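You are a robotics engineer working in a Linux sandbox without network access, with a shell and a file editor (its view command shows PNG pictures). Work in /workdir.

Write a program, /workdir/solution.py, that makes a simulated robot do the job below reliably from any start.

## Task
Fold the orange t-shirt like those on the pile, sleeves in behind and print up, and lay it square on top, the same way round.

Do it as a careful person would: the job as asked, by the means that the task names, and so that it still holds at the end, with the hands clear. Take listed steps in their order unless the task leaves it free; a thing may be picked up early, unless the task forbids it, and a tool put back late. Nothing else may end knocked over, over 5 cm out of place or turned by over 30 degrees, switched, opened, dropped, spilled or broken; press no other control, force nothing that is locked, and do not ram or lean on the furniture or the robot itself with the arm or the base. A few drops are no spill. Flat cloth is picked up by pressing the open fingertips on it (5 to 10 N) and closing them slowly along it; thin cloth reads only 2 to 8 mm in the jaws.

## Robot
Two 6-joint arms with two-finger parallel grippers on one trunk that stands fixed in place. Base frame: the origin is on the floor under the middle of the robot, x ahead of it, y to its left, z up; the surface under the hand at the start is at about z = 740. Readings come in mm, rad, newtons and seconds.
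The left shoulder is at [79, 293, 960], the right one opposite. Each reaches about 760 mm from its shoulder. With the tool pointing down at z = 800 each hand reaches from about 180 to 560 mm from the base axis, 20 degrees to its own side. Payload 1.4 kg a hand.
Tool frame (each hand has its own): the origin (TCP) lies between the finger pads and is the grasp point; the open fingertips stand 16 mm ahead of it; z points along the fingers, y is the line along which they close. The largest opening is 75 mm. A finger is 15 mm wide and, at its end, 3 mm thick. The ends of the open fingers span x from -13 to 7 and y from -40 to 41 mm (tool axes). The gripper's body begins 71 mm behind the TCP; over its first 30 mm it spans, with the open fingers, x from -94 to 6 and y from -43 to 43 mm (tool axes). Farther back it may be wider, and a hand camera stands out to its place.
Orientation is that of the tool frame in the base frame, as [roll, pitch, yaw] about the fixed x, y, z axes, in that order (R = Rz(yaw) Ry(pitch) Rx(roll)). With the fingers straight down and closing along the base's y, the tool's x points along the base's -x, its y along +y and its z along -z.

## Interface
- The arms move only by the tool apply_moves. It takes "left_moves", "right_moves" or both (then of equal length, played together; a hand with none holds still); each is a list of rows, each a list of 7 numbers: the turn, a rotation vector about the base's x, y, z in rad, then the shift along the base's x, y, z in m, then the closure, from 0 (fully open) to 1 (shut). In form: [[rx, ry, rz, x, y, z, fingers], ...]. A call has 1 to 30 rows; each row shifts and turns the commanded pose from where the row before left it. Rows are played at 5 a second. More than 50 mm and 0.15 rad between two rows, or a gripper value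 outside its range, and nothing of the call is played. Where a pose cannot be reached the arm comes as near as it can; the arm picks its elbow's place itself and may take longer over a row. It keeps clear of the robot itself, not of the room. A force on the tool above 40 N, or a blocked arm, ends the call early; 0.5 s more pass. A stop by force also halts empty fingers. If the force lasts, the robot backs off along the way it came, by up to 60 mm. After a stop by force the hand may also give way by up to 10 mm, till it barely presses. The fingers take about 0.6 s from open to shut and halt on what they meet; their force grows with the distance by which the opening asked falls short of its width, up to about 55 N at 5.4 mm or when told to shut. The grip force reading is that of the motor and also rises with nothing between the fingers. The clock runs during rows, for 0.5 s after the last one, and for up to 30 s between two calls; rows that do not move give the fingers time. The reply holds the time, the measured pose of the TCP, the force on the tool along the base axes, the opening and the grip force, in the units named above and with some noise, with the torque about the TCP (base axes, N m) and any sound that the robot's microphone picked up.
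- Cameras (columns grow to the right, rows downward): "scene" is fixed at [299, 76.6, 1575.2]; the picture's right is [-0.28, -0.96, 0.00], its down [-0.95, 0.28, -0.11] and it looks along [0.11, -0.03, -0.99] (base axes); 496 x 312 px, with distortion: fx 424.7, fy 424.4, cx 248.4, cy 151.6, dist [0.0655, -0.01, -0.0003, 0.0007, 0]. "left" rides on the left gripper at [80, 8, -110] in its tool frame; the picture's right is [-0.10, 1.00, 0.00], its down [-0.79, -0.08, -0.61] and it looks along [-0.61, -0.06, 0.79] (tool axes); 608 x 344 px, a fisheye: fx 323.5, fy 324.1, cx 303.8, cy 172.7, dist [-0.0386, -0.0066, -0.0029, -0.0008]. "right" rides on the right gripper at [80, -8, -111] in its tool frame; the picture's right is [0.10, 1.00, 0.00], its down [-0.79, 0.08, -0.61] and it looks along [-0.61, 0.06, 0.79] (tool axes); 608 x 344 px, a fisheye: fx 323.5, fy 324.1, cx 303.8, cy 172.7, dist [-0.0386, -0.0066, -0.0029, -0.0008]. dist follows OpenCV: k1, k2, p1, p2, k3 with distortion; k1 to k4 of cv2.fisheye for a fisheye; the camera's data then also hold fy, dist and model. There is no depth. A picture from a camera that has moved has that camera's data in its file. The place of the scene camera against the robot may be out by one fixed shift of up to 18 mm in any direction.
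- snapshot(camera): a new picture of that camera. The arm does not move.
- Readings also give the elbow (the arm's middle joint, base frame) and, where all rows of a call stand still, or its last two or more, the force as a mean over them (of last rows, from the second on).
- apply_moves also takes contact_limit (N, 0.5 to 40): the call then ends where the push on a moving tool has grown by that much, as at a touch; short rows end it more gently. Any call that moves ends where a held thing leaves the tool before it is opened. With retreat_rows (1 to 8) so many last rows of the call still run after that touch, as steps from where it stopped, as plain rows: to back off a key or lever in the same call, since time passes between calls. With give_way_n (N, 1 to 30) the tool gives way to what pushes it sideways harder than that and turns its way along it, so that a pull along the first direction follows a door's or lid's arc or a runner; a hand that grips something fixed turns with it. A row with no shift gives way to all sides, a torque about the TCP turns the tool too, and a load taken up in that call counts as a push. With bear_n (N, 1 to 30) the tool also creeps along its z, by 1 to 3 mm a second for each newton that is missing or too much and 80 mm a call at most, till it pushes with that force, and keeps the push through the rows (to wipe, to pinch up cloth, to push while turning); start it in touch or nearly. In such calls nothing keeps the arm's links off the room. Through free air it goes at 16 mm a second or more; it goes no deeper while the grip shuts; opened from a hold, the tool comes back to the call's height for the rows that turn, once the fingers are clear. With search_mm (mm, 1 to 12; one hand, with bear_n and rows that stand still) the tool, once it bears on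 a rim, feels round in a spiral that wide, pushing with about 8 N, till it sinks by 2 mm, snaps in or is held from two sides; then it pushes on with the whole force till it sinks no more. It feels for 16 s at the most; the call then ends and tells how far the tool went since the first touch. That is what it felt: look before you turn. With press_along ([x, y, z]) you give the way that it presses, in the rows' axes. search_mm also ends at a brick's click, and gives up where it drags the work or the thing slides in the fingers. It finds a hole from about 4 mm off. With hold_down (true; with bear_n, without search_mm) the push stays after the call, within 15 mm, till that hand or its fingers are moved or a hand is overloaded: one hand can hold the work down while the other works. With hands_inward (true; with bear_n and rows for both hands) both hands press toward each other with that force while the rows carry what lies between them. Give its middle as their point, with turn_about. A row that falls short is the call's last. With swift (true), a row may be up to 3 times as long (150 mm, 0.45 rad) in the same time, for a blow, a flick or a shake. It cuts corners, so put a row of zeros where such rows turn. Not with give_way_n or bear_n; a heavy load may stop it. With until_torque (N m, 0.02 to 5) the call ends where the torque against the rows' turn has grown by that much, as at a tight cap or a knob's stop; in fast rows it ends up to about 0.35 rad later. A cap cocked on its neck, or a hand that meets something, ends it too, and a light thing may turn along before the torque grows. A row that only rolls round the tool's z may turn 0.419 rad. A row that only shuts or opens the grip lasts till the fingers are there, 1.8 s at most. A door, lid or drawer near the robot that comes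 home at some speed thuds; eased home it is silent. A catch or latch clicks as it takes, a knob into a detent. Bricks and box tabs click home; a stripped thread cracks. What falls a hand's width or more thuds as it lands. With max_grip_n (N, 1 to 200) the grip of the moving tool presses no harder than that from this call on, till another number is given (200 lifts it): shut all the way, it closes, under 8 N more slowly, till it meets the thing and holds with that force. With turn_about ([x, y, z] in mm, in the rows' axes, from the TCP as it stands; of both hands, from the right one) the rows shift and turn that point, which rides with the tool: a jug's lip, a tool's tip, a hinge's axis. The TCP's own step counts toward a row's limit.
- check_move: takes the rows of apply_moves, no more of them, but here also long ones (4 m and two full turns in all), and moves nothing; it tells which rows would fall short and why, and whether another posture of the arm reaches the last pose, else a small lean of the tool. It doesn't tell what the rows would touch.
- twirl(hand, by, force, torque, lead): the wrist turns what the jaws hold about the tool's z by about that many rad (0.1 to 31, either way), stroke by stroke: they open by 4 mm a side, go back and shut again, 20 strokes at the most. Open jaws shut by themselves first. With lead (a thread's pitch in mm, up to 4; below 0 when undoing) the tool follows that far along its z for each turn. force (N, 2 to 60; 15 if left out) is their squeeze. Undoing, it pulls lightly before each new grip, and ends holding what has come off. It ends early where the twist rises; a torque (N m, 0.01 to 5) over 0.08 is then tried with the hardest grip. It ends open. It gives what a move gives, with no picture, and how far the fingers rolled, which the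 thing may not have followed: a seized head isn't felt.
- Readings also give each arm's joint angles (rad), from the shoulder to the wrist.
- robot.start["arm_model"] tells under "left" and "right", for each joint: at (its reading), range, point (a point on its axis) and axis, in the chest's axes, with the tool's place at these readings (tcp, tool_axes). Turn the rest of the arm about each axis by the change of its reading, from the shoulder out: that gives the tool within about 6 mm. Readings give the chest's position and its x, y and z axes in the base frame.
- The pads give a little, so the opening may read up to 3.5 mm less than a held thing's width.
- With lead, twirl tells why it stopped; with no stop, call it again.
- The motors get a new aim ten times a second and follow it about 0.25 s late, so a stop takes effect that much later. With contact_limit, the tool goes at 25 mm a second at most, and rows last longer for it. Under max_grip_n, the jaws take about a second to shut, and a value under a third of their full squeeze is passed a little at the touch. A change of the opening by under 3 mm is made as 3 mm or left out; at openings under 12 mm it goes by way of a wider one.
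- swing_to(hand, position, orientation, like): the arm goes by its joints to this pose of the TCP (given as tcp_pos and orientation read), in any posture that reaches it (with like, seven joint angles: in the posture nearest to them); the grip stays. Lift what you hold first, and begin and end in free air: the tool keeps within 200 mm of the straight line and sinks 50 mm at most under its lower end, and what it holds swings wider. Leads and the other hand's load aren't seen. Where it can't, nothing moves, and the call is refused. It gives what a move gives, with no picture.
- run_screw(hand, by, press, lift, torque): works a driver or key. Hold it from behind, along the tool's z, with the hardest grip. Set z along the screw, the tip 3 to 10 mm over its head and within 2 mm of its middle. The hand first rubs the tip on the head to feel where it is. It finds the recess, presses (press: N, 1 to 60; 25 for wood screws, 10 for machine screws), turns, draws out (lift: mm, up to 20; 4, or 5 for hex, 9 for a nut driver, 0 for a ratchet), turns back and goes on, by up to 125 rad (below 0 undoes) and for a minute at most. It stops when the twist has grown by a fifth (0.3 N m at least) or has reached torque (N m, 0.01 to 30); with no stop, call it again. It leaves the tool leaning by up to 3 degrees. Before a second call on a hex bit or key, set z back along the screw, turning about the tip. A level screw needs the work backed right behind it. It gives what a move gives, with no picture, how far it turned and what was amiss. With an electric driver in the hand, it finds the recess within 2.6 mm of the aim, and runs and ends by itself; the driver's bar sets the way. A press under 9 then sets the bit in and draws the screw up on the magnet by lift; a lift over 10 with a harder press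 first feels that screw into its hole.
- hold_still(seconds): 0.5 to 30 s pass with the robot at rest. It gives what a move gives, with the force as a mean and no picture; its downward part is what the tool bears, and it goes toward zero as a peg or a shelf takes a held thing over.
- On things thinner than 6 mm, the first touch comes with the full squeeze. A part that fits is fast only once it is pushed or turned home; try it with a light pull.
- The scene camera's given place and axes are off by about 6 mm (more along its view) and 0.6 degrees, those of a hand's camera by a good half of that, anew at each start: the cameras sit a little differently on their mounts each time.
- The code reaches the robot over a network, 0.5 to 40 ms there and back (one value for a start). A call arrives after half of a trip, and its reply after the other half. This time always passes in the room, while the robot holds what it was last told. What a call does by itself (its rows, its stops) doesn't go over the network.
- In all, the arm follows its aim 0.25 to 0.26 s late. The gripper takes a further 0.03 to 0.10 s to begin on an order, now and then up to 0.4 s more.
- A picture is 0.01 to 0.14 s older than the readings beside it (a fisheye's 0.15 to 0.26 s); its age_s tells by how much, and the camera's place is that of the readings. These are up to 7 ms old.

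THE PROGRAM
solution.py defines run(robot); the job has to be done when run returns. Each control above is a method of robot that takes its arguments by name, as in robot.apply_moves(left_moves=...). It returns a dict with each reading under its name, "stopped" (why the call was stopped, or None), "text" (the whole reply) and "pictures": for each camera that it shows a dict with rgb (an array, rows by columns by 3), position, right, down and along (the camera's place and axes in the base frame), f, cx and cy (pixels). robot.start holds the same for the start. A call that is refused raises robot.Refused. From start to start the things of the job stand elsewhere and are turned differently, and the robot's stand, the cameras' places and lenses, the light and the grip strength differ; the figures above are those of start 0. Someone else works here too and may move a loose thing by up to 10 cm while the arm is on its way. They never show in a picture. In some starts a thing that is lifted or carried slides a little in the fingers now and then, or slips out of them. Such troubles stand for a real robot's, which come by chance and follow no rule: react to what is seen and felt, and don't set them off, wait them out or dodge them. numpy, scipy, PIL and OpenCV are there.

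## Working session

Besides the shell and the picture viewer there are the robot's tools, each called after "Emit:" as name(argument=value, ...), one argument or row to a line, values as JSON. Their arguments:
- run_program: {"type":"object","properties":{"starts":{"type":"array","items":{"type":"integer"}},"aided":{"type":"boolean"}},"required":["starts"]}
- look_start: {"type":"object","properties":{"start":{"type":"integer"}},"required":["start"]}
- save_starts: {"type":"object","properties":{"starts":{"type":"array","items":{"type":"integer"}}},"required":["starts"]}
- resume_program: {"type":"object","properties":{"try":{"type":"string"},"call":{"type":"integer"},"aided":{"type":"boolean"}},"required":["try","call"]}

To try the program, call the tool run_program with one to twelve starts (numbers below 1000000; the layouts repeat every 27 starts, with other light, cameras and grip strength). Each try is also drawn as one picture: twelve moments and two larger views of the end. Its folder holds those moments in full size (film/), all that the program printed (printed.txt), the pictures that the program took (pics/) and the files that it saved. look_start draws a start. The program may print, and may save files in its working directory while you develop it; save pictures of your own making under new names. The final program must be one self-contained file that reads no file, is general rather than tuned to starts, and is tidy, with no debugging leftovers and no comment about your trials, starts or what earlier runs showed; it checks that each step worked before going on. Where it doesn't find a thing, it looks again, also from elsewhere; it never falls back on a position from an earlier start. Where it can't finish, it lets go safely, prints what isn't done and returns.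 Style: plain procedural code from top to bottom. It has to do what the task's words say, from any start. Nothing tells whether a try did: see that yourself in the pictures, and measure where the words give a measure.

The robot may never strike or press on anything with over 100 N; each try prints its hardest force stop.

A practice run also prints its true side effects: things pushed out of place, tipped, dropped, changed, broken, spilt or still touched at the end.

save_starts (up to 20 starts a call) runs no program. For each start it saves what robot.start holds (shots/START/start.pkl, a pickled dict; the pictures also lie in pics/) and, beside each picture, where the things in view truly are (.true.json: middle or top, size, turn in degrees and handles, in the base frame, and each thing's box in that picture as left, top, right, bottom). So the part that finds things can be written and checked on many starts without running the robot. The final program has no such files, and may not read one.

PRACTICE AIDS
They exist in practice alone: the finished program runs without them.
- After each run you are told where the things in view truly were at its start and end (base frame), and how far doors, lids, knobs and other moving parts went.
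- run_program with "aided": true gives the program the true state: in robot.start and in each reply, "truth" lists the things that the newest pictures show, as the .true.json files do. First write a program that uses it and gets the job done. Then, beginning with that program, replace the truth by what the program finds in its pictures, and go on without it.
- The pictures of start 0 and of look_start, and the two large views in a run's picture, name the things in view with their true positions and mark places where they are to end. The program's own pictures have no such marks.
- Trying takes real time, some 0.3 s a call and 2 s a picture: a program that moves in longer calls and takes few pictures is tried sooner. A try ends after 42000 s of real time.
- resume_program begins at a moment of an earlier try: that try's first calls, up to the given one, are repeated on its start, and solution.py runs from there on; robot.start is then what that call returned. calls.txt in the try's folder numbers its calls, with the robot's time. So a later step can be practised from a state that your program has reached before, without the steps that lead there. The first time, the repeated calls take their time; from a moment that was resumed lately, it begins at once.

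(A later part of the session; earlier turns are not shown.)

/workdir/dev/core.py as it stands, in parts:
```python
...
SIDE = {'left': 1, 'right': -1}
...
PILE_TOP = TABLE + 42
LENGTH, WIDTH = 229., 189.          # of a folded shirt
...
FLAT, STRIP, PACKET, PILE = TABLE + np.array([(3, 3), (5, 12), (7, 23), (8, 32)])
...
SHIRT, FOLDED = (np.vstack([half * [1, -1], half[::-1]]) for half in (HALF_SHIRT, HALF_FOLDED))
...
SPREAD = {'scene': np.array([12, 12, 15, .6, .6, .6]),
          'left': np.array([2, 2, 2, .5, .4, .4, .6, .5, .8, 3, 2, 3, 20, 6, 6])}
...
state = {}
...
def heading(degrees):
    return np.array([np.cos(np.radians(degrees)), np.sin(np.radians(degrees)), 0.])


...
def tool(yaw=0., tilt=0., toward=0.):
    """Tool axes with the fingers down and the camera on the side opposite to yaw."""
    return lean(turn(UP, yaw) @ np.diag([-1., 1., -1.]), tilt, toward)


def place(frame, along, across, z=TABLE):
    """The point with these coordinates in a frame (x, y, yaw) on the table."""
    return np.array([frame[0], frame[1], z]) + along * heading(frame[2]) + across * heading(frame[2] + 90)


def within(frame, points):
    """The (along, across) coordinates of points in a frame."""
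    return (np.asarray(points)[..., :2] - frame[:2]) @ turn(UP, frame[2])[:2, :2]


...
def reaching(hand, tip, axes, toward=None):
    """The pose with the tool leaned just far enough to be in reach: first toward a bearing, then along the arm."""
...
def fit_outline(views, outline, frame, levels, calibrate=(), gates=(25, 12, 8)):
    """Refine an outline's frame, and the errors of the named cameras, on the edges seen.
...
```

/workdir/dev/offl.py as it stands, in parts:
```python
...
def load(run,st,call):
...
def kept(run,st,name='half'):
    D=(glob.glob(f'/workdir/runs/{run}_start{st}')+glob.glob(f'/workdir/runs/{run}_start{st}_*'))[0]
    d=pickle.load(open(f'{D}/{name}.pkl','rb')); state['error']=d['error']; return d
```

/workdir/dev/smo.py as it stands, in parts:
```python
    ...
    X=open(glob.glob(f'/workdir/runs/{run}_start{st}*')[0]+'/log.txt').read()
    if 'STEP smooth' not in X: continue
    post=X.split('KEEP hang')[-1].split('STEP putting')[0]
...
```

View /workdir/tmp/m.png

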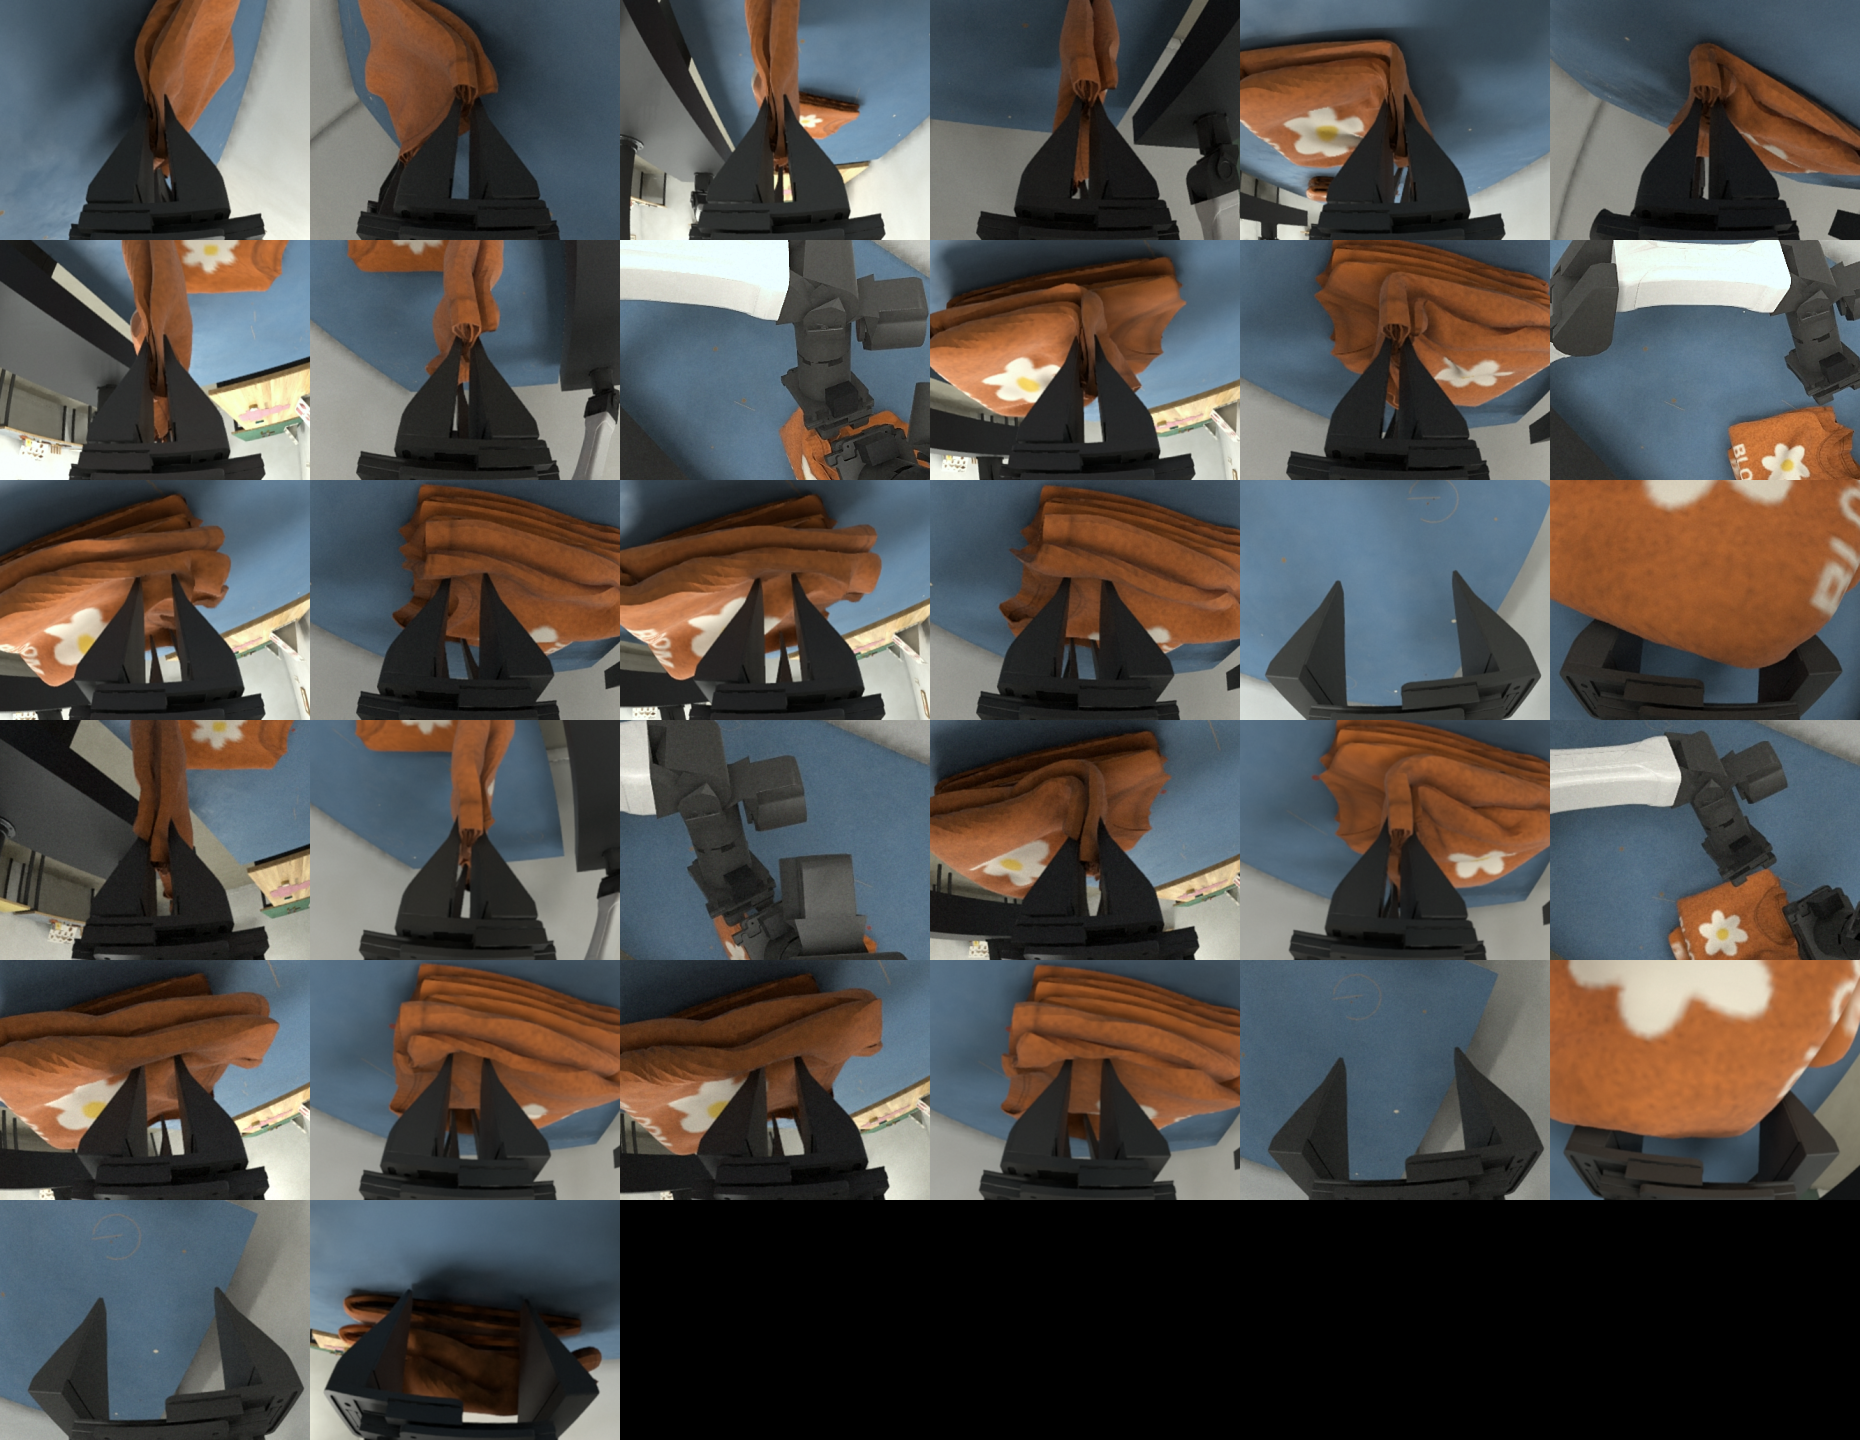

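```bash
cd /workdir/runs; for d in 044_* 045_* 049_*; do echo "$d $(grep -h LAYOUT $d/log.txt | cut -d' ' -f2) $(grep -h '^fetch' $d/log.txt | head -1| tr -s ' ') | $(grep -h 'PILE error' $d/log.txt | cut -d' ' -f3- | tr '\n' ';')"; done | sort -k2,2n; cat ../dev/piles.py | head -30
```

```text
044_start378 0 fetch -5 [ 448.5 -437.9 0.8] [ 10.2 403.9 -115.9 15. ] | -40 -323 -14.2;-18 1 3.9;-58 319 18.1;-2 -15 2.2;
045_start405 0 fetch -5 [ 448.4 -437.2 0.2] [ 9. 405.5 -115.9 15. ] | -42 -321 -14.8;-14 1 3.0;-56 319 17.8;-8 2 -4.6;
049_start432 0 fetch -4.184988813356483 [ 457.2 -440.1 0.4] [ 12.7 408.1 -119.7 17. ] | -47 -321 -16.6;-15 -1 3.8;-61 316 20.4;-6 3 -2.4;
044_start379 1 fetch -5 [ 453.4 -395. 7.5] [ 0.7 406.9 -109.6 11. ] | -9 -289 -3.5;-16 0 3.4;-24 288 6.9;-4 -8 0.4;
045_start406 1 fetch -5 [ 442.8 -393.7 7.3] [ -1.9 406.2 -102.7 7. ] | 1 -293 0.3;-6 2 3.9;-5 295 3.6;-6 -18 0.0;
049_start433 1 fetch -5 [ 454.1 -393.5 7.8] [ 0.6 407.2 -109.6 11. ] | -8 -288 -3.2;-13 2 3.0;-21 289 6.3;-9 11 -2.6;
044_start381 3 fetch -5 [ 438.6 -461.1 -11.9] [ 26. 406.1 -126.7 23. ] | -101 -321 -34.9;-19 -1 4.3;-116 309 39.2;-2 -9 -1.5;
045_start408 3 fetch -5 [ 444.9 -461.5 -12. ] [ 28.3 407. -129. 25. ] | -106 -317 -37.0;-24 -2 4.3;-124 302 41.2;4 0 -2.2;
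049_start435 3 fetch -5 [ 440.7 -461. -12.2] [ 29.4 409.1 -126.7 23. ] | -102 -320 -35.2;-17 -2 4.6;-114 309 39.8;0 0 0.0;
044_start382 4 fetch -5 [ 331.9 -305.7 -25.1] [ 22. 414.4 -129. -25. ] | 0 -195 -0.1;-6 -55 3.5;-7 -1 2.3;-7 194 2.3;0 -4 -2.3;
045_start409 4 fetch -5 [ 327.9 -298.4 -25.3] [ 15.6 407.4 -129. -25. ] | -1 -187 -0.3;0 -3 2.1;-1 184 2.4;-6 10 -6.7;
049_start436 4 fetch -5 [ 334.7 -304.2 -25.2] [ 24.7 416.8 -129. -25. ] | 0 -193 -0.2;-7 -74 3.0;-9 -1 1.9;-9 192 2.1;26 0 0.8;
044_start384 6 fetch -5 [ 405.3 -478.7 31.9] [ 84.5 402.5 -135. -31. ] | 179 -293 62.9;-19 -40 11.7;-20 -1 1.4;170 311 -61.5;2 64 -13.8;-8 -1 -2.5;
045_start411 6 fetch -5 [ 402.8 -475.2 31.8] [ 89.1 400.4 -135. -31. ] | 177 -290 62.8;-23 -41 12.3;-23 -1 1.7;166 310 -61.1;15 60 -9.0;6 1 -2.2;
049_start438 6 fetch 20.70876509446697 [ 400.3 -478.3 31.8] [ 98.2 398.1 -160.7 -31. ] | 165 -271 62.8;-18 -39 12.5;-20 0 2.0;157 289 -60.8;25 63 -15.3;5 10 -5.7;
044_start385 7 fetch -5 [ 418.7 -405.8 -10.9] [ 26.9 408.2 -115.9 15. ] | -65 -283 -25.9;-12 0 4.1;-76 277 30.0;8 -5 -4.5;
045_start412 7 fetch -5 [ 415.6 -406.8 -10.8] [ 23.7 404.9 -115.9 15. ] | -65 -284 -25.8;-15 -3 3.8;-77 275 29.5;-15 -6 12.0;
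049_start439 7 fetch -3.4387320061622404 [ 409.2 -404.9 -10.8] [ 24. 408.6 -111.2 11. ] | -55 -288 -21.8;-12 -1 3.2;-66 283 24.9;-7 -3 -2.0;
044_start386 8 fetch -5 [ 352.4 -438.3 20.4] [ 123.3 380.7 -135. -31. ] | 132 -275 51.4;-7 -43 10.5;-12 -5 2.3;120 281 -49.1;-16 -7 0.8;
045_start413 8 fetch -5 [ 344. -439.9 19.4] [ 133.5 374.9 -135. -31. ] | 131 -277 50.4;-10 -41 10.4;-15 -3 2.5;119 287 -47.9;-9 -2 0.1;
049_start440 8 fetch -5 [ 355. -442. 20.] [ 114.6 384.5 -135. -31. ] | 133 -278 51.0;-5 -40 9.8;-10 1 1.8;127 286 -49.2;2 -3 1.5;
044_start387 9 fetch 18.902384212666277 [ 425.4 -423.1 17.2] [ 36.8 404.5 -130.2 -9. ] | 67 -286 26.2;-9 4 2.4;60 293 -23.7;-18 44 -19.9;-42 8 0.8;
045_start414 9 fetch 18.289231785635195 [ 427.2 -424.6 17.3] [ 36.5 405.9 -129.5 -9. ] | 67 -288 26.3;-2 5 3.1;68 294 -23.2;-15 4 -2.2;
049_start441 9 fetch 11.717570217261454 [ 424.5 -425.9 17.4] [ 40.3 402.3 -123. -9. ] | 69 -296 26.4;-8 7 2.6;65 305 -23.7;-18 2 -2.5;
044_start388 10 fetch 19.695052835953305 [ 442.3 -450.8 -7.3] [ 23.1 405.9 -149. 21. ] | -74 -295 -28.3;-8 -3 2.9;-80 288 31.2;4 -18 -10.4;
045_start415 10 fetch -5 [ 445. -452.8 -7.2] [ 19.7 405.2 -124.3 21. ] | -81 -321 -28.2;-16 -3 3.5;-93 311 31.7;0 0 0.0;
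049_start442 10 fetch -5 [ 440. -452.4 -7.2] [ 18.9 405.8 -121.6 19. ] | -75 -324 -26.2;-9 -3 3.4;-82 317 29.6;-5 9 -2.5;
044_start389 11 fetch -5 [ 462.1 -360.7 -13.8] [ 74.4 420.4 -138.1 35. ] | -94 -206 -48.8;-7 -7 3.8;-93 196 52.6;0 0 0.0;
045_start416 11 fetch -5 [ 460.8 -360.6 -13.7] [ 72.8 419. -138.1 35. ] | -93 -206 -48.7;-12 -8 5.5;-95 192 54.2;9 -10 -1.6;
049_start443 11 fetch -5 [ 459.7 -360.8 -13.8] [ 72.2 418.1 -138.1 35. ] | -94 -206 -48.8;-7 -5 3.9;-94 198 52.7;-2 4 -1.5;
044_start390 12 fetch -5 [ 504.6 -378.1 -5.9] [ 79.4 442.4 -138.1 35. ] | -87 -232 -40.9;-13 -5 4.2;-93 220 45.1;-3 -13 -1.3;
045_start417 12 fetch -5 [ 504. -377.9 -5.9] [ 78.9 441.9 -138.1 35. ] | -87 -232 -40.9;-11 -3 5.1;-93 223 46.1;-15 -10 -1.9;
049_start444 12 fetch -5 [ 507.2 -377.8 -6.2] [ 83. 445.5 -138.1 35. ] | -87 -232 -41.2;-14 -6 4.4;-94 218 45.5;-2 -4 -0.8;
044_start391 13 fetch 14.259981491537161 [ 370.4 -510.2 7.2] [ 36.5 402.3 -138.1 -17. ] | 78 -365 24.2;-15 2 3.6;66 373 -20.6;-10 2 -0.2;
045_start418 13 fetch -5 [ 374. -515. 8.4] [ 33.4 403.7 -118.8 -17. ] | 87 -388 25.4;-16 -22 3.9;63 374 -21.5;10 174 -17.6;-22 1 -1.9;
049_start607 13 fetch 5.861499188468713 [ 371.2 -511. 6.7] [ 30.7 405.5 -129.7 -17. ] | 79 -375 23.7;-7 -24 4.0;62 356 -19.7;-23 -2 0.8;
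import pickle,glob,numpy as np
np.set_printoptions(precision=0,suppress=True)
for f in sorted(glob.glob('../runs/018_start*/flipped.pkl')):
    d=pickle.load(open(f,'rb')); p=d['pile']; 
    h=lambda a:np.array([np.cos(np.radians(a)),np.sin(np.radians(a))])
    c=lambda u,v:p[:2]+u*h(p[2])+v*h(p[2]+90)
    print(f[8:20],'call',d['n'],'pile',p,'innerfold',c(0,95),round(np.linalg.norm(c(0,95)-[60,300])),'innercollar',c(229,95),round(np.linalg.norm(c(229,95)-[60,300])),'outerfold',c(0,-95),'| packet',d['frame'],round(d['length']),round(d['width']))
```

```bash
cd /workdir/dev; python3 smo.py 045 405 406 408 409 411 412 413 414 416 417 418 2>&1 | head -5; sed -i "s/    if 'STEP smooth' not in X: continue/    if 'KEEP hang' not in X: continue/" smo.py; python3 smo.py 045 405 406 408 409 411 412 413 414 416 417 418 | cut -c1-130
```

```text
405 yaw 17.0
   c210  lay_down   l:  123   70 h 33 e  -5  -0   5 t25 o7.7   r:  126  -57 h 33 e  -4   4   5 t27 o6.6  
   c211  lay_down   l:  150   67 h 29 e  -2  -4   1 t27 o7.7   r:  152  -60 h 28 e  -1   1   0 t27 o6.6  
     SHIRT [[8, 89], [9, -101], [165, 85], [168, -93]] neck [142, 0] hem [[163, 56], [166, -60]] top 843.0
   c214  lay_down   l:  202   75 h 39 e   5   3  -2 t26 o28.0  r:  199  -63 h 41 e   0  -2   0 t25 o28.3 
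   c215  lay_down   l:  194   75 h 97 e   2   4 -18 t24 o28.0  r:  189  -63 h100 e  -5  -2 -15 t26 o28.3 
     SHIRT [[7, 89], [9, -101], [202, 77], [207, -80]] neck [195, 2] hem [[200, 58], [189, -63]] top 825.0
406 yaw 9.0
   c204  lay_down   l:  125   63 h 35 e   0  -6   7 t26 o8.6   r:  136  -71 h 30 e  -7   0   2 t26 o8.3  
   c205  lay_down   l:  149   68 h 28 e  -0  -1   0 t26 o8.6   r:  166  -71 h 28 e  -1   0   0 t26 o8.6  
     SHIRT [[9, -106], [17, 95], [168, 98], [173, -106]] neck [139, -10] hem [[159, 49], [172, -87]] top 829.0
   c208  lay_down   l:  198   73 h 40 e   4   1  -1 t26 o27.8  r:  215  -69 h 42 e   2   2   1 t26 o28.2 
   c209  lay_down   l:  190   77 h 97 e  -0   6 -18 t25 o27.8  r:  206  -70 h 99 e  -2  -1 -16 t26 o28.2 
     SHIRT [[8, -107], [14, 95], [197, -101], [202, 93]] neck [202, -3] hem [[196, 55], [194, -91]] top 819.0
408 yaw 28.0
   c207  lay_down   l:  129   61 h 34 e  -1  -5   6 t26 o7.4   r:  141  -56 h 33 e  -5  -2   5 t26 o7.4  
   c208  lay_down   l:  148   64 h 28 e  -6  -3   0 t27 o7.4   r:  169  -54 h 29 e  -0  -1   1 t26 o7.8  
     SHIRT [[7, 88], [10, -113], [163, 93], [180, -104]] neck [156, -3] hem [[158, 57], [179, -70]] top 828.0
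   c211  lay_down   l:  209   72 h 37 e   9   4  -5 t25 o28.5  r:  220  -54 h 42 e   5  -1   1 t26 o28.1 
   c212  lay_down   l:  199   72 h100 e   4   5 -15 t24 o28.5  r:  211  -50 h103 e   0   2 -12 t26 o28.1 
     SHIRT [[7, 88], [9, -113], [196, 95], [205, -98]] neck [209, 7] hem [[188, 67], [191, -71]] top 824.0
409 yaw -24.0
   c208  lay_down   l:  128   72 h 31 e  -2  -3   3 t29 o6.8   r:  131  -48 h 30 e  -6  -5   2 t26 o3.2  
   c209  lay_down   l:  156   75 h 31 e   3  -1   3 t34 o6.8   r:  162  -42 h 28 e   1   1   0 t26 o3.2  
     SHIRT [[7, 113], [9, -77], [166, -79], [171, 95]] neck [161, 1] hem [[179, 50], [133, -67]] top 827.0
   c212  lay_down   l:  199   77 h 37 e  -0   1  -5 t40 o27.4  r:  209  -42 h 41 e   3   0   0 t26 o28.1 
   c213  lay_down   l:  197   77 h102 e   3   1 -13 t43 o27.4  r:  201  -46 h105 e   0  -3 -10 t25 o28.1 
     SHIRT [[5, 112], [8, -78], [184, -77], [196, 93]] neck [191, 5] hem [[190, 47], [131, -68]] top 829.0
411 yaw -30.0
   c228  lay_down   l:  131   54 h 33 e  -1  -3   5 t26 o8.5   r:  123  -76 h 29 e  -5  -7   1 t25 o6.1  
   c229  lay_down   l:  155   57 h 30 e  -1   0   2 t29 o8.8   r:  154  -67 h 28 e   1   2   0 t27 o6.1  
     SHIRT [[0, -89], [5, 89], [151, -96], [161, 100]] neck [131, 13] hem [[157, 64], [147, -48]] top 854.0
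   c232  lay_down   l:  203   58 h 37 e   2   1  -4 t35 o27.5  r:  198  -67 h 41 e   1   0   0 t26 o27.9 
   c233  lay_down   l:  200   60 h100 e   3   2 -15 t37 o27.5  r:  191  -70 h107 e  -0  -1  -8 t25 o27.9 
     SHIRT [[-1, -89], [4, 89], [206, 91], [217, -90]] neck [187, 0] hem [[201, 71], [210, -56]] top 820.0
412 yaw 18.0
   c199  lay_down   l:  127   72 h 31 e  -3  -2   3 t26 o7.6   r:  122  -73 h 33 e  -5  -2   5 t26 o7.7  
   c200  lay_down   l:  153   72 h 29 e   0  -2   1 t27 o7.7   r:  150  -71 h 26 e  -1   1  -2 t26 o7.7  
     SHIRT [[6, 86], [9, -105], [164, 95], [167, -98]] neck [142, -1] hem [[164, 64], [161, -76]] top 836.0
   c203  lay_down   l:  201   78 h 40 e   4   3  -1 t25 o28.2  r:  195  -71 h 43 e  -1   1   2 t26 o28.2 
   c204  lay_down   l:  195   78 h 97 e   2   3 -18 t24 o28.2  r:  186  -69 h101 e  -3   2 -14 t26 o28.2 
     SHIRT [[4, 85], [7, -105], [197, 88], [209, -92]] neck [196, 4] hem [[186, 62], [196, -76]] top 822.0
413 yaw -29.0
   c221  lay_down   l:  134   59 h 30 e  -0  -1   2 t26 o4.8   r:  126  -63 h 28 e  -7  -6   0 t25 o8.2  
   c222  lay_down   l:  158   60 h 30 e   0   0   2 t28 o4.8   r:  157  -56 h 27 e   0   0  -1 t26 o8.2  
     SHIRT [[6, 100], [7, -89], [169, -93], [170, 104]] neck [150, -14] hem [[164, 71], [167, -67]] top 835.0
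   c225  lay_down   l:  200   60 h 33 e  -4  -0  -9 t33 o27.5  r:  205  -56 h 42 e   4   0   1 t26 o28.2 
   c226  lay_down   l:  205   59 h115 e   6  -1   0 t37 o27.5  r:  197  -59 h107 e   1  -3  -8 t25 o28.2 
     SHIRT [[6, -87], [12, 101], [199, -84], [213, 104]] neck [199, -13] hem [[208, 81], [187, -68]] top 825.0
414 yaw -7.0
   c207  lay_down   l:  125   61 h 34 e  -1  -4   6 t26 o7.2   r:  129  -52 h 30 e  -5  -2   2 t26 o7.3  
   c208  lay_down   l:  147   61 h 30 e  -3  -3   2 t26 o7.2   r:  156  -50 h 27 e  -2  -0  -1 t26 o7.3  
     SHIRT [[9, -90], [17, 98], [161, -89], [163, 97]] neck [139, 4] hem [[154, 65], [159, -46]] top 834.0
   c211  lay_down   l:  199   69 h 37 e   5   3  -5 t31 o28.3  r:  203  -49 h 42 e   0   0   1 t26 o28.1 
   c212  lay_down   l:  191   70 h101 e   2   3 -14 t33 o28.3  r:  197  -49 h104 e  -1  -0 -11 t26 o28.1 
     SHIRT [[9, -90], [17, 98], [208, 94], [212, -70]] neck [196, 6] hem [[194, 70], [199, -50]] top 824.0
416 yaw 40.0
   c195  lay_down   l:  131   48 h 38 e  -1  -9  10 t28 o8.5   r:  135  -73 h 34 e  -9  -3   6 t25 o7.5  
   c196  lay_down   l:  149   54 h 28 e  -8  -3   0 t27 o8.5   r:  166  -71 h 29 e  -2  -1   1 t26 o7.5  
     SHIRT [[5, 76], [7, -113], [161, 75], [169, -100]] neck [144, -16] hem [[156, 53], [173, -70]] top 833.0
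   c199  lay_down   l:  213   65 h 35 e  11   7  -6 t25 o27.5  r:  213  -67 h 39 e   1   2  -3 t25 o27.9 
   c200  lay_down   l:  198   60 h 96 e   1   3 -19 t24 o27.5  r:  212  -69 h104 e   6   0 -11 t24 o27.9 
     SHIRT [[6, -109], [9, 77], [206, -93], [206, 80]] neck [209, -12] hem [[189, 57], [176, -71]] top 820.0
417 yaw 39.0
   c200  lay_down   l:  121   48 h 37 e  -6  -8   9 t28 o7.1   r:  127  -60 h 36 e  -6  -1   8 t25 o4.6  
   c201  lay_down   l:  148   53 h 30 e  -4  -5   2 t27 o7.1   r:  154  -58 h 28 e  -4   0   0 t26 o4.6  
     SHIRT [[-4, -110], [9, 79], [153, 82], [158, -104]] neck [132, -11] hem [[151, 44], [153, -98]] top 832.0
   c204  lay_down   l:  205   66 h 32 e   9   8  -9 t25 o27.6  r:  201  -56 h 27 e  -2   1 -15 t24 o27.6 
   c205  lay_down   l:  194   62 h 98 e   3   4 -17 t23 o27.6  r:  200  -56 h111 e   3   2  -4 t25 o27.6 
     SHIRT [[-3, -110], [8, 79], [188, -104], [197, 63]] neck [190, -11] hem [[190, 46], [174, -99]] top 824.0
418 yaw -15.0
   c205  lay_down   l:  113   58 h 34 e  -0  -6   6 t26 o7.6   r:  112  -61 h 28 e  -7  -4   0 t26 o7.2  
   c206  lay_down   l:  136   62 h 31 e  -2  -1   3 t27 o7.6   r:  144  -55 h 28 e   1   0   0 t26 o7.2  
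     SHIRT [[-3, 92], [2, -96], [154, 98], [163, -95]] neck [137, 3] hem [[145, 75], [154, -47]] top 837.0
   c209  lay_down   l:  178   69 h 30 e  -3   4 -12 t31 o27.7  r:  190  -55 h 42 e   2  -0   0 t26 o27.4 
   c210  lay_down   l:  181   67 h104 e   4   1 -11 t34 o27.7  r:  182  -56 h107 e  -1  -2  -8 t26 o27.4 
     SHIRT [[5, -76], [25, 110], [208, -91], [222, 92]] neck [208, 8] hem [[216, 80], [191, -59]] top 824.0
```

```bash
cd /workdir/dev; cat > t_goal.py <<'EOF'
exec(open('devhead.py').read()); exec(open('core.py').read())
state['error']={n:np.zeros(len(s)) for n,s in SPREAD.items()}
def extra(hand,fr,along,across,h):
    side=SIDE[hand]; a=tool(fr[2]-90*side,26,fr[2]-90*side); t=place(fr,along,side*across,PILE_TOP+h)
    b=reaching(hand,t,a)[1]
    return np.degrees(Rotation.from_matrix(b@a.T).magnitude()), t
for yaw in (-30,-20,-10,0,10,20,30,38):
    s=f'yaw {yaw:3d}: '
    for x in (330,350,370,390,410,440):
        y=-(LENGTH/2*abs(heading(yaw)[1])+WIDTH/2*heading(yaw)[0]-5)
        fr=np.r_[np.array([x,y])-LENGTH/2*heading(yaw)[:2],yaw]
        s+=f' x{x} hang {extra("left",fr,3,62,215)[0]:2.0f}/{extra("right",fr,3,62,215)[0]:2.0f} rel {extra("left",fr,205,62,45)[0]:2.0f}/{extra("right",fr,205,62,45)[0]:2.0f} |'
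    print(s)
EOF
python3 t_goal.py; grep -h -B1 -A8 "KEEP trial" ../runs/049_start440/log.txt ../runs/049_start443/log.txt ../runs/045_start413/log.txt | cut -c1-170
```

```text
yaw -30:  x330 hang  0/ 0 rel 12/ 0 | x350 hang  0/ 0 rel 15/ 0 | x370 hang  0/ 0 rel 18/ 0 | x390 hang  0/ 0 rel 22/ 0 | x410 hang  2/ 0 rel 26/ 0 | x440 hang  5/ 0 rel 32/ 0 |
yaw -20:  x330 hang  0/ 0 rel  4/ 0 | x350 hang  0/ 0 rel  7/ 0 | x370 hang  0/ 0 rel 11/ 0 | x390 hang  0/ 0 rel 15/ 0 | x410 hang  0/ 0 rel 18/ 0 | x440 hang  0/ 0 rel 24/ 0 |
yaw -10:  x330 hang  0/ 0 rel  0/ 0 | x350 hang  0/ 0 rel  0/ 0 | x370 hang  0/ 0 rel  3/ 0 | x390 hang  0/ 0 rel  6/ 0 | x410 hang  0/ 0 rel 10/ 0 | x440 hang  0/ 0 rel 16/ 0 |
yaw   0:  x330 hang  0/ 0 rel  0/ 0 | x350 hang  0/ 0 rel  0/ 0 | x370 hang  0/ 0 rel  0/ 0 | x390 hang  0/ 0 rel  0/ 0 | x410 hang  0/ 0 rel  2/ 0 | x440 hang  0/ 0 rel  8/ 0 |
yaw  10:  x330 hang  0/ 0 rel  0/ 0 | x350 hang  0/ 0 rel  0/ 0 | x370 hang  0/ 0 rel  0/ 0 | x390 hang  0/ 0 rel  0/ 0 | x410 hang  0/ 0 rel  0/ 0 | x440 hang  0/ 0 rel  3/ 0 |
yaw  20:  x330 hang  0/ 7 rel  0/ 0 | x350 hang  0/ 6 rel  0/ 0 | x370 hang  0/ 5 rel  0/ 0 | x390 hang  0/ 5 rel  0/ 0 | x410 hang  0/ 5 rel  0/ 0 | x440 hang  0/ 6 rel  0/ 5 |
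yaw  30:  x330 hang  0/14 rel  0/ 0 | x350 hang  0/12 rel  0/ 0 | x370 hang  0/12 rel  0/ 0 | x390 hang  0/12 rel  0/ 0 | x410 hang  0/12 rel  0/ 2 | x440 hang  1/12 rel  0/ 9 |
yaw  38:  x330 hang  0/22 rel  0/ 1 | x350 hang  0/21 rel  0/ 2 | x370 hang  0/20 rel  0/ 3 | x390 hang  2/20 rel  0/ 3 | x410 hang  3/20 rel  0/ 5 | x440 hang  6/21 rel  0/11 |
pinch right [159. -63.] [542. 186. 774.] [143. -70.]
KEEP trial call 230
 c231 lay_on_pile t=285/4061 |l [461 287 967] e=[11  1 -7] re=1 tilt=24 op=5.9 |r [487 166 963] e=[  3  -3 -28] re=2 tilt=51 op=7.8
 c232 lay_on_pile t=288/4247 |l [288 -28 977] e=[-16   2   4] re=2 tilt=26 op=5.9 |r [ 248 -135 1011] e=[ 3  2 20] re=2 tilt=27 op=7.8
{'name': 'orange t-shirt', 'centre': [271.0, -77.0, 918.0], 'corners': [[205.0, -137.0, 871.0], [239.0, -168.0, 888.0], [338.0, -2.0, 866.0], [303.0, 13.0, 917.0]], 'top_
TOP {'name': 'folded orange t-shirt', 'centre': [375.0, -136.0, 771.0], 'size': [189.0, 229.0, 21.0], 'yaw': -120.0, 'tilt': 0, 'foot_top_z': [761.0, 782.0]}
KEEP hang call 236
 c237 lay_down t=292/4402 |l [410 -91 812] e=[ 1 -2  2] re=0 tilt=26 op=5.9 |r [ 357 -206  809] e=[-9 -2 -1] re=1 tilt=25 op=7.8
 c238 lay_down t=293/4451 |l [428 -97 812] e=[-2  4  2] re=1 tilt=27 op=5.9 |r [ 387 -215  809] e=[ 1  0 -1] re=0 tilt=26 op=7.8
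{'name': 'orange t-shirt', 'centre': [360.0, -116.0, 798.0], 'corners': [[235.0, -136.0, 797.0], [382.0, -242.0, 805.0], [466.0, -65.0, 813.0], [346.0, 11.0, 772.0]], 'to
--
pinch right [165. -61.] [526. 171. 773.] [151. -56.]
KEEP trial call 187
 c188 lay_on_pile t=238/3410 |l [453 286 979] e=[ -2   2 -14] re=2 tilt=26 op=5.9 |r [468 163 969] e=[  2  -3 -27] re=2 tilt=45 op=7.3
 c189 lay_on_pile t=242/3595 |l [ 288 -163 1004] e=[-2  4 10] re=1 tilt=30 op=5.9 |r [ 364 -257 1010] e=[ 0  3 14] re=3 tilt=23 op=7.3
{'name': 'orange t-shirt', 'centre': [332.0, -220.0, 912.0], 'corners': [[271.0, -153.0, 824.0], [364.0, -316.0, 838.0], [394.0, -297.0, 872.0], [298.0, -136.0, 856.0]], 
TOP {'name': 'folded orange t-shirt', 'centre': [417.0, -139.0, 771.0], 'size': [189.0, 229.0, 21.0], 'yaw': -52.0, 'tilt': 0, 'foot_top_z': [761.0, 782.0]}
KEEP hang call 193
 c194 lay_down t=245/3758 |l [399 -86 817] e=[ 1 -7  7] re=1 tilt=27 op=5.9 |r [ 475 -177  815] e=[ 0 -7  5] re=2 tilt=25 op=7.3
 c195 lay_down t=246/3830 |l [416 -66 810] e=[-1 -2  0] re=1 tilt=27 op=5.9 |r [ 494 -156  810] e=[ 0 -1  0] re=0 tilt=26 op=7.3
{'name': 'orange t-shirt', 'centre': [408.0, -163.0, 797.0], 'corners': [[283.0, -139.0, 796.0], [394.0, -293.0, 793.0], [524.0, -186.0, 796.0], [404.0, -37.0, 793.0]], '
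--
pinch right [169. -60.] [508. 184. 776.] [149. -58.]
KEEP trial call 214
 c215 lay_on_pile t=267/2518 |l [446 295 989] e=[ 2 -3 -9] re=2 tilt=23 op=4.8 |r [453 176 965] e=[  5  -6 -29] re=2 tilt=49 op=8.2
 c216 lay_on_pile t=270/2598 |l [ 284  -22 1002] e=[-7  3  5] re=0 tilt=26 op=4.8 |r [ 237 -126 1008] e=[ 2  2 14] re=2 tilt=27 op=8.2
{'name': 'orange t-shirt', 'centre': [265.0, -83.0, 913.0], 'corners': [[203.0, -137.0, 984.0], [248.0, -178.0, 855.0], [321.0, 0.0, 946.0], [284.0, 3.0, 870.0]], 'top_z'
TOP {'name': 'folded orange t-shirt', 'centre': [370.0, -137.0, 771.0], 'size': [189.0, 229.0, 21.0], 'yaw': -119.0, 'tilt': 0, 'foot_top_z': [761.0, 782.0]}
KEEP hang call 220
 c221 lay_down t=273/2698 |l [417 -95 812] e=[-1 -1  2] re=1 tilt=26 op=4.8 |r [ 351 -198  810] e=[-9 -2  0] re=1 tilt=25 op=8.2
 c222 lay_down t=274/2730 |l [ 439 -106  812] e=[0 0 2] re=1 tilt=28 op=4.8 |r [ 381 -207  809] e=[ 0  0 -1] re=0 tilt=26 op=8.2
{'name': 'orange t-shirt', 'centre': [353.0, -126.0, 797.0], 'corners': [[234.0, -163.0, 784.0], [374.0, -245.0, 801.0], [470.0, -73.0, 790.0], [325.0, 3.0, 786.0]], 'top
```

```bash
cd /workdir/dev; cat offl.py; echo; cat t_trial2.py; ls ../runs/049_start607/pics | tail -45 | tr '\n' ' '; cat ../runs/049_start607/pics/*_scene.json | tail -1 | cut -c1-600
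```

```text
import glob,json,numpy as np,cv2,sys,pickle
for f in ('devhead.py','core.py','grasp.py'): exec(open('/workdir/dev/'+f).read())
def log(*a): print(*a)
def load(run,st,call):
    D=(glob.glob(f'/workdir/runs/{run}_start{st}')+glob.glob(f'/workdir/runs/{run}_start{st}_*'))[0]
    calls=[int(l.split()[0]) for l in open(D+'/calls.txt') if 'snapshot' in l]; pics=[p for p in sorted(glob.glob(D+'/pics/*.png')) if '/000_' not in p]
    calls=calls[len(calls)-len(pics):]; f=pics[calls.index(call) if call>0 else call]
    v=json.load(open(f[:-4]+'.json')); v['rgb']=cv2.imread(f)[...,::-1].copy(); v['camera']=cam=f[:-4].split('_')[-1]; state['tints']={cam:[]}; v['rgb']=balanced(cam,v['rgb']); v['axes']=np.array([v['right'],v['down'],v['along']]).T; v['position']=np.array(v['position'])
    px,o=cloth_edges(v['rgb']); v['edge'],v['next']=rays(v,px),rays(v,px+o[:,::-1]*[-1,1])
    if cam in SIDE:
        s=SIDE[cam]; M=np.array([[-.1*s,1,0],[-.79,-.08*s,-.61],[-.61,-.06*s,.79]]).T; U,_,V=np.linalg.svd(v['axes']@M.T); R=U@V
        v['posture']=joints(cam,v['position']-R@[80,8*s,-110]+R@TIP,R)
    return v
def kept(run,st,name='half'):
    D=(glob.glob(f'/workdir/runs/{run}_start{st}')+glob.glob(f'/workdir/runs/{run}_start{st}_*'))[0]
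    d=pickle.load(open(f'{D}/{name}.pkl','rb')); state['error']=d['error']; return d

exec(open('offl.py').read()); import re,ast,os
def log(*a): pass
def measure2(views, frame, length, width, levels, gs):
    for gates in gs:
        frame = fit_outline(views, box(length, width), frame, levels, gates=gates)[0]
        middles = (length, 0), (length / 2, width / 2), (0, 0), (length / 2, -width / 2)
        far, left, near, right = (edge_offset(views, place(frame, *middle), frame[2] + 90 * k, levels, 70) or 0
                                  for k, middle in enumerate(middles))
        frame = np.r_[place(frame, -near, (left - right) / 2)[:2], frame[2]]
        length, width = length + far + near, width + left + right
    return frame, length, width
for D in sorted(glob.glob('/workdir/runs/04[014]_start*')):
    run,st=re.search(r'(\d+)_start(\d+)',D).groups(); X=open(D+'/log.txt').read()
    if 'TRIAL {' not in X or not os.path.exists(D+'/trial.pkl'): continue
    d=kept(run,st,'trial'); post=X.split('STEP laying')[-1]
    if 'TRIAL {' not in post: continue
    t=ast.literal_eval(re.search(r'TRIAL (.*)',post)[1]); trial=np.array(re.search(r'\npinch \[(.*?)\]',post)[1].split(),float)
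    v=load(run,st,d['n']-2); assert v['camera']=='scene'
    out=f'{run} {st} true in trial frame {sorted(within(trial,np.array(t["corners"])).round().astype(int).tolist())[:2]}'
    for L,off,gs in ((219,50,((50,35),(25,))),(260,50,((35,25),(15,))),(180,50,((35,25),(20,)))):
        f,l,w=measure2([v],np.r_[place(trial,off,0)[:2],trial[2]+3],L,WIDTH,PACKET,gs)
        c=sorted(within(f,np.array(t['corners'])).round().astype(int).tolist())[:2]; c.sort(key=lambda p:p[1])
        out+=f' | {c} w{w:.0f}'
    print(out)
221_right.png 226_scene.json 226_scene.png 227_left.json 227_left.png 228_right.json 228_right.png 232_left.json 232_left.png 233_right.json 233_right.png 234_scene.json 234_scene.png 237_left.json 237_left.png 238_right.json 238_right.png 243_scene.json 243_scene.png 248_left.json 248_left.png 249_right.json 249_right.png 255_left.json 255_left.png 256_right.json 256_right.png 262_right.json 262_right.png 265_right.json 265_right.png 281_left.json 281_left.png 282_right.json 282_right.png 287_right.json 287_right.png 290_right.json 290_right.png 295_right.json 295_right.png 298_right.json 298_right.png 301_right.json 301_right.png {"position": [169.4, -72.7, 1549.0], "right": [-0.1649, -0.9863, 0.0], "down": [-0.9559, 0.1598, -0.2464], "along": [0.2431, -0.0406, -0.9692], "f": 424.7, "cx": 248.4, "cy": 151.6, "fy": 424.4, "dist": [0.0655, -0.01, -0.0003, 0.0007, 0], "model": "radial", "age_s": 0.103}{"position": [169.4, -72.7, 1549.0], "right": [-0.1649, -0.9863, 0.0], "down": [-0.9559, 0.1598, -0.2464], "along": [0.2431, -0.0406, -0.9692], "f": 424.7, "cx": 248.4, "cy": 151.6, "fy": 424.4, "dist": [0.0655, -0.01, -0.0003, 0.0007, 0], "model": "radial", "age_s": 0.097}{"position": [169.4, -72.7, 1549.0], "right": [-0.16
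```

```bash
cd /workdir/dev; cat > t_sp2.py <<'EOF'
exec(open('offl.py').read()); import re,ast,os
def log(*a): pass
rows=[]
for D in sorted(glob.glob('/workdir/runs/04[01459]_start*')):
    run,st=re.search(r'(\d+)_start(\d+)',D).groups(); X=open(D+'/log.txt').read()
    if 'KEEP hang' not in X or X.count('STEP laying')>1 or not os.path.exists(D+'/trial.pkl'): continue
    d=kept(run,st,'turned'); post=X.split('KEEP hang')[-1]
    v=load(run,st,d['n']); assert v['camera']=='scene'
    t=[ast.literal_eval(l[4:]) for l in post.split('\n') if l.startswith('TOP {')]
    S=[ast.literal_eval(l) for l in post.split('\n') if l.startswith('{')]
    if not t or not S: continue
    t=t[0]; tp=np.r_[t['centre'][:2],t['yaw']+90]; mid=lambda f:place(f,114.5,0)[:2]
    hand=d['pile']; sc,share=fit_outline([v],FOLDED,hand,PILE)
    eh=np.r_[within(tp,mid(hand)),hand[2]-tp[2]]; es=np.r_[within(tp,mid(sc)),sc[2]-tp[2]]
    c=np.array(sorted((within(tp,np.array(S[0]['corners']))+[114.5,0]).tolist())); n=c[:2][np.argsort(c[:2,1])]
    res=np.r_[n[:,0].mean(),n[:,1].mean(),c[2:,1].mean(),-np.degrees(np.arctan2(n[1,0]-n[0,0],n[1,1]-n[0,1]))]
    print(run,st,f'yaw {tp[2]:4.0f} hand',eh,'scene',es,round(share,2),'laid',res)
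    rows.append(np.r_[int(run),tp[2],eh,es,res])
A=np.array(rows); np.save('/workdir/tmp/sp2.npy',A); np.set_printoptions(precision=2)
print('mean',A.mean(0)); print('std',A.std(0))
EOF
python3 t_sp2.py
```

```text
040 324 yaw   19 hand [-9.   1.2  0.9] scene [-5.4  0.7  1.1] 0.99 laid [-2.4  0.  -1.3  0.9]
040 325 yaw   12 hand [-0.7 -0.7  0.6] scene [-3.  -0.2  0.8] 0.99 laid [ 1.3  6.2 -1.9 -6.6]
040 327 yaw   31 hand [-26.7  -3.4  -0.3] scene [-22.6  -3.4  -0.3] 0.99 laid [-32.1  -9.9   2.5  -0.1]
040 328 yaw  -23 hand [-1.2  3.   1.7] scene [-1.4  1.3  1.5] 0.98 laid [ 1.8 -3.3 10.9  5.3]
040 330 yaw  -30 hand [-2.9 -3.2  0.7] scene [ 2.7 -3.6  0.6] 0.99 laid [-5.7 17.2  5.4 -3.6]
040 331 yaw   12 hand [-4.9 -3.6  1.2] scene [-3.5 -3.8  1. ] 0.99 laid [  8.4 -15.8  21.7   6.7]
040 332 yaw  -34 hand [-27.3  -0.6   5.1] scene [-24.6  -2.8   5.1] 0.94 laid [-20.4  -2.9   9.9  -1.8]
040 333 yaw  -10 hand [-8.1  4.7  0.7] scene [-8.1 -0.8  0.6] 1.0 laid [13.5 31.4 14.8 -6.3]
040 334 yaw   20 hand [-12.5  -3.8   4.8] scene [-12.9  -4.2   4.6] 0.96 laid [-12.5  -7.    3.2   0.9]
040 335 yaw   27 hand [-20.1  -4.   10.5] scene [-19.9  -4.8  10.3] 0.58 laid [-15.8 -16.7   6.4   6.3]
040 336 yaw   38 hand [-28.3  -3.4  -0.3] scene [-27.5  -2.7  -0.9] 1.0 laid [-27.  -10.6  -7.8  -4.5]
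040 337 yaw  -14 hand [-13.4   1.9   0.8] scene [-10.2   1.3   0.4] 0.99 laid [-8.7 10.5  2.8 -1.2]
041 351 yaw   19 hand [-4.5  0.4  0.9] scene [-2.6 -0.3  0.7] 0.99 laid [15.8 -0.9  2.5  1.6]
041 352 yaw   15 hand [ 0.7 -5.2  1.1] scene [ 3.2 -5.3  0.8] 0.98 laid [16.1 -2.1  5.8 -5.5]
041 354 yaw   31 hand [ 0.9 -2.5  0.1] scene [-0.1 -0.4 -0.3] 0.99 laid [-0.5 -7.9  2.9  2.1]
041 355 yaw  -24 hand [-8.  -0.2  1.2] scene [-5.3 -3.   1.2] 0.96 laid [-0.8 43.9 -4.1 -3.2]
041 357 yaw  -29 hand [-2.9 -2.3 -0.2] scene [-1.  -1.2 -0.7] 0.99 laid [10.3  7.4 -2.4 -2.5]
041 358 yaw   19 hand [-3.7  0.6  0.7] scene [-4.6 -0.7  0.1] 0.99 laid [20.7 -5.2 -0.4 -2.6]
041 359 yaw  -30 hand [-2.5 -1.4  0.7] scene [-4.3 -2.9  0.8] 0.99 laid [9.5 2.9 4.3 1.5]
041 360 yaw   -7 hand [-7.1  3.6  1.1] scene [-8.8 -1.3  1.1] 0.97 laid [9.5 5.7 9.5 1.1]
041 361 yaw   25 hand [-1.2  0.1  1.7] scene [-2.2  2.2  1.5] 0.98 laid [ 12.4 -13.1  -9.1   1. ]
041 362 yaw   38 hand [-4.2 -5.4  1. ] scene [-0.8 -2.4  0.5] 1.0 laid [31.9 -9.1 -6.9  6.8]
041 363 yaw   39 hand [-6.7  0.2  0.6] scene [-7.3  1.7 -0.3] 0.98 laid [ 9.  15.9 -8.4  1.5]
041 364 yaw  -15 hand [-11.7   2.6   2. ] scene [-8.3  0.6  1.6] 0.98 laid [ 8.9 -7.6  1.8  6.4]
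044 378 yaw   18 hand [-6.8  0.6  0.9] scene [-6.8  0.8  0.8] 1.0 laid [ 7.2 -9.8 -3.7  1.8]
044 379 yaw   13 hand [-1.7 -1.7  1.4] scene [-1.8 -2.4  0.7] 0.99 laid [20.7 -4.  -1.3  0.2]
044 381 yaw   26 hand [-10.    0.7   1.3] scene [-10.1   0.3   0.9] 0.99 laid [ 13.1 -15.1   8.6   3. ]
044 382 yaw  -24 hand [-4.4  3.2  1.3] scene [-4.   1.4  0.7] 0.97 laid [14.1 -8.  -1.2  4.1]
044 384 yaw  -30 hand [3.4 1.8 0.4] scene [6.3 2.2 0.6] 0.98 laid [ -2.4 -15.5  -0.4   4.9]
044 385 yaw   18 hand [-1.5 -5.8  1.1] scene [-1.2 -5.1  0.9] 0.98 laid [ 45.2 -12.7  -3.9   6.3]
044 386 yaw  -30 hand [-2.2  6.6  1.3] scene [-2.   4.4  1.2] 0.98 laid [11.1 -6.  15.8  5.5]
044 387 yaw   -8 hand [-8.1  1.8  1.4] scene [-9.4 -1.9  1.3] 0.96 laid [ 5.2  5.3  8.  -0.7]
044 388 yaw   23 hand [-9.6 -0.3  0.9] scene [-8.1  0.5  0.8] 0.95 laid [ 34.3 -22.5 -37.6 -25.8]
044 389 yaw   38 hand [-2.1 -7.1  0.8] scene [-1.  -2.5  0. ] 0.98 laid [  7.7 -38.4 -19.3   9.4]
044 390 yaw   39 hand [ 0.6 -6.3  0.2] scene [ 0.1 -3.3 -0.4] 0.97 laid [  4.  -17.3  -9.2   0.8]
044 391 yaw  -15 hand [-16.6   0.    1.6] scene [-9.7 -0.8  0.8] 0.99 laid [6.5 1.1 4.9 4.7]
045 405 yaw   17 hand [-7.   2.8  1. ] scene [-11.3   4.2   1.1] 0.99 laid [ 9.2 -6.  -4.1  0.2]
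045 406 yaw    9 hand [-6.6  0.2  1.9] scene [-5.7 -1.8  1.4] 0.96 laid [13.4 -5.3 -3.9 -2.2]
045 408 yaw   28 hand [-10.5  -0.8   1.3] scene [-7.9 -0.6  0.6] 0.99 laid [  8.6 -12.8  -5.7   0.9]
045 409 yaw  -24 hand [-11.5   3.9   1.1] scene [-6.9 -0.2  1.2] 0.96 laid [ 8.5 18.   8.3  0.8]
045 411 yaw  -30 hand [-4.  -2.5  0.7] scene [ 0.5 -2.1  0.8] 0.98 laid [ 2.9  0.2  1.9 -1.5]
045 412 yaw   18 hand [-6.8 -4.8  0.8] scene [-6.5 -5.3  0.4] 0.99 laid [ 7.8 -9.5 -1.5  0.7]
045 413 yaw  -29 hand [-12.3   1.3   0.5] scene [-11.3  -1.7   0.5] 0.98 laid [6.8 5.5 5.5 0.3]
045 414 yaw   -7 hand [-0.6  2.1  1.1] scene [-1.5 -2.3  0.7] 0.98 laid [13.8  3.8  3.9 -2.5]
045 415 yaw   23 hand [-5.2 -0.9  1.5] scene [-7.2 -0.3  0.9] 1.0 laid [16.  -1.7 -6.8 -1.9]
045 416 yaw   40 hand [-3.7 -5.8  0.5] scene [-2.6 -1.3 -1.3] 0.98 laid [  6.8 -18.6 -12.2   0.7]
045 417 yaw   39 hand [-0.5 -5.8  1.1] scene [ 1.4 -1.8  1.1] 1.0 laid [  3.1 -16.  -11.3  -3.9]
045 418 yaw  -15 hand [-17.7   2.    1.9] scene [-9.   1.4  1.4] 0.97 laid [ 0.2 -2.2  1.6  1.5]
049 432 yaw   20 hand [ 1.2 -4.4  0.8] scene [-0.2 -4.1 -0. ] 0.97 laid [ 7.6 -4.2 -3.3 -1.5]
049 433 yaw   12 hand [ 2.1 -1.3  2. ] scene [ 0.7 -3.4  1.1] 0.99 laid [ 8.8  0.5 11.8  3.6]
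049 436 yaw  -24 hand [-1.5  3.7  0.9] scene [0.8 2.8 0.3] 0.97 laid [ 1.3 10.9 -0.7 -4.2]
049 438 yaw  -30 hand [-0.4 -0.6  1. ] scene [ 3.8 -0.6  0.3] 1.0 laid [ 9.5  9.8  3.6 -4.7]
049 439 yaw   13 hand [-12.3  -3.8   1.2] scene [-10.1  -4.8   0.7] 0.99 laid [ 6.1 -9.4 -5.3  1.4]
049 440 yaw  -30 hand [-2.   6.3  0.8] scene [-1.4  2.5  0.7] 0.97 laid [ 4.6 21.4  9.3 -7.1]
049 441 yaw   -8 hand [-3.1  4.8  1.6] scene [-4.3 -2.1  1.4] 0.99 laid [15.4  8.3 12.7  1.4]
049 442 yaw   21 hand [-10.1   0.3   1.4] scene [-11.5   1.9   0.8] 0.99 laid [ 7.8 -0.3 -5.4  0.9]
049 443 yaw   38 hand [-5.4 -5.1  0.9] scene [-3.4 -5.2 -0. ] 0.99 laid [  5.2 -12.3  -7.3  -2.2]
049 444 yaw   39 hand [ 2.4 -8.7  0.4] scene [ 1.4 -4.1 -0.1] 1.0 laid [  3.7 -11.3  -7.4  -1. ]
049 607 yaw  -14 hand [-15.7  -0.4   1. ] scene [-11.2   0.3   0.6] 0.96 laid [-1.7 -3.2  2.4  5.2]
mean [43.71  5.14 -6.71 -0.77  1.27 -5.59 -1.21  0.92  6.37 -2.51  0.15  0.06]
std [ 3.14 24.61  7.09  3.46  1.5   6.6   2.41  1.56 12.44 13.11  9.07  4.98]
```

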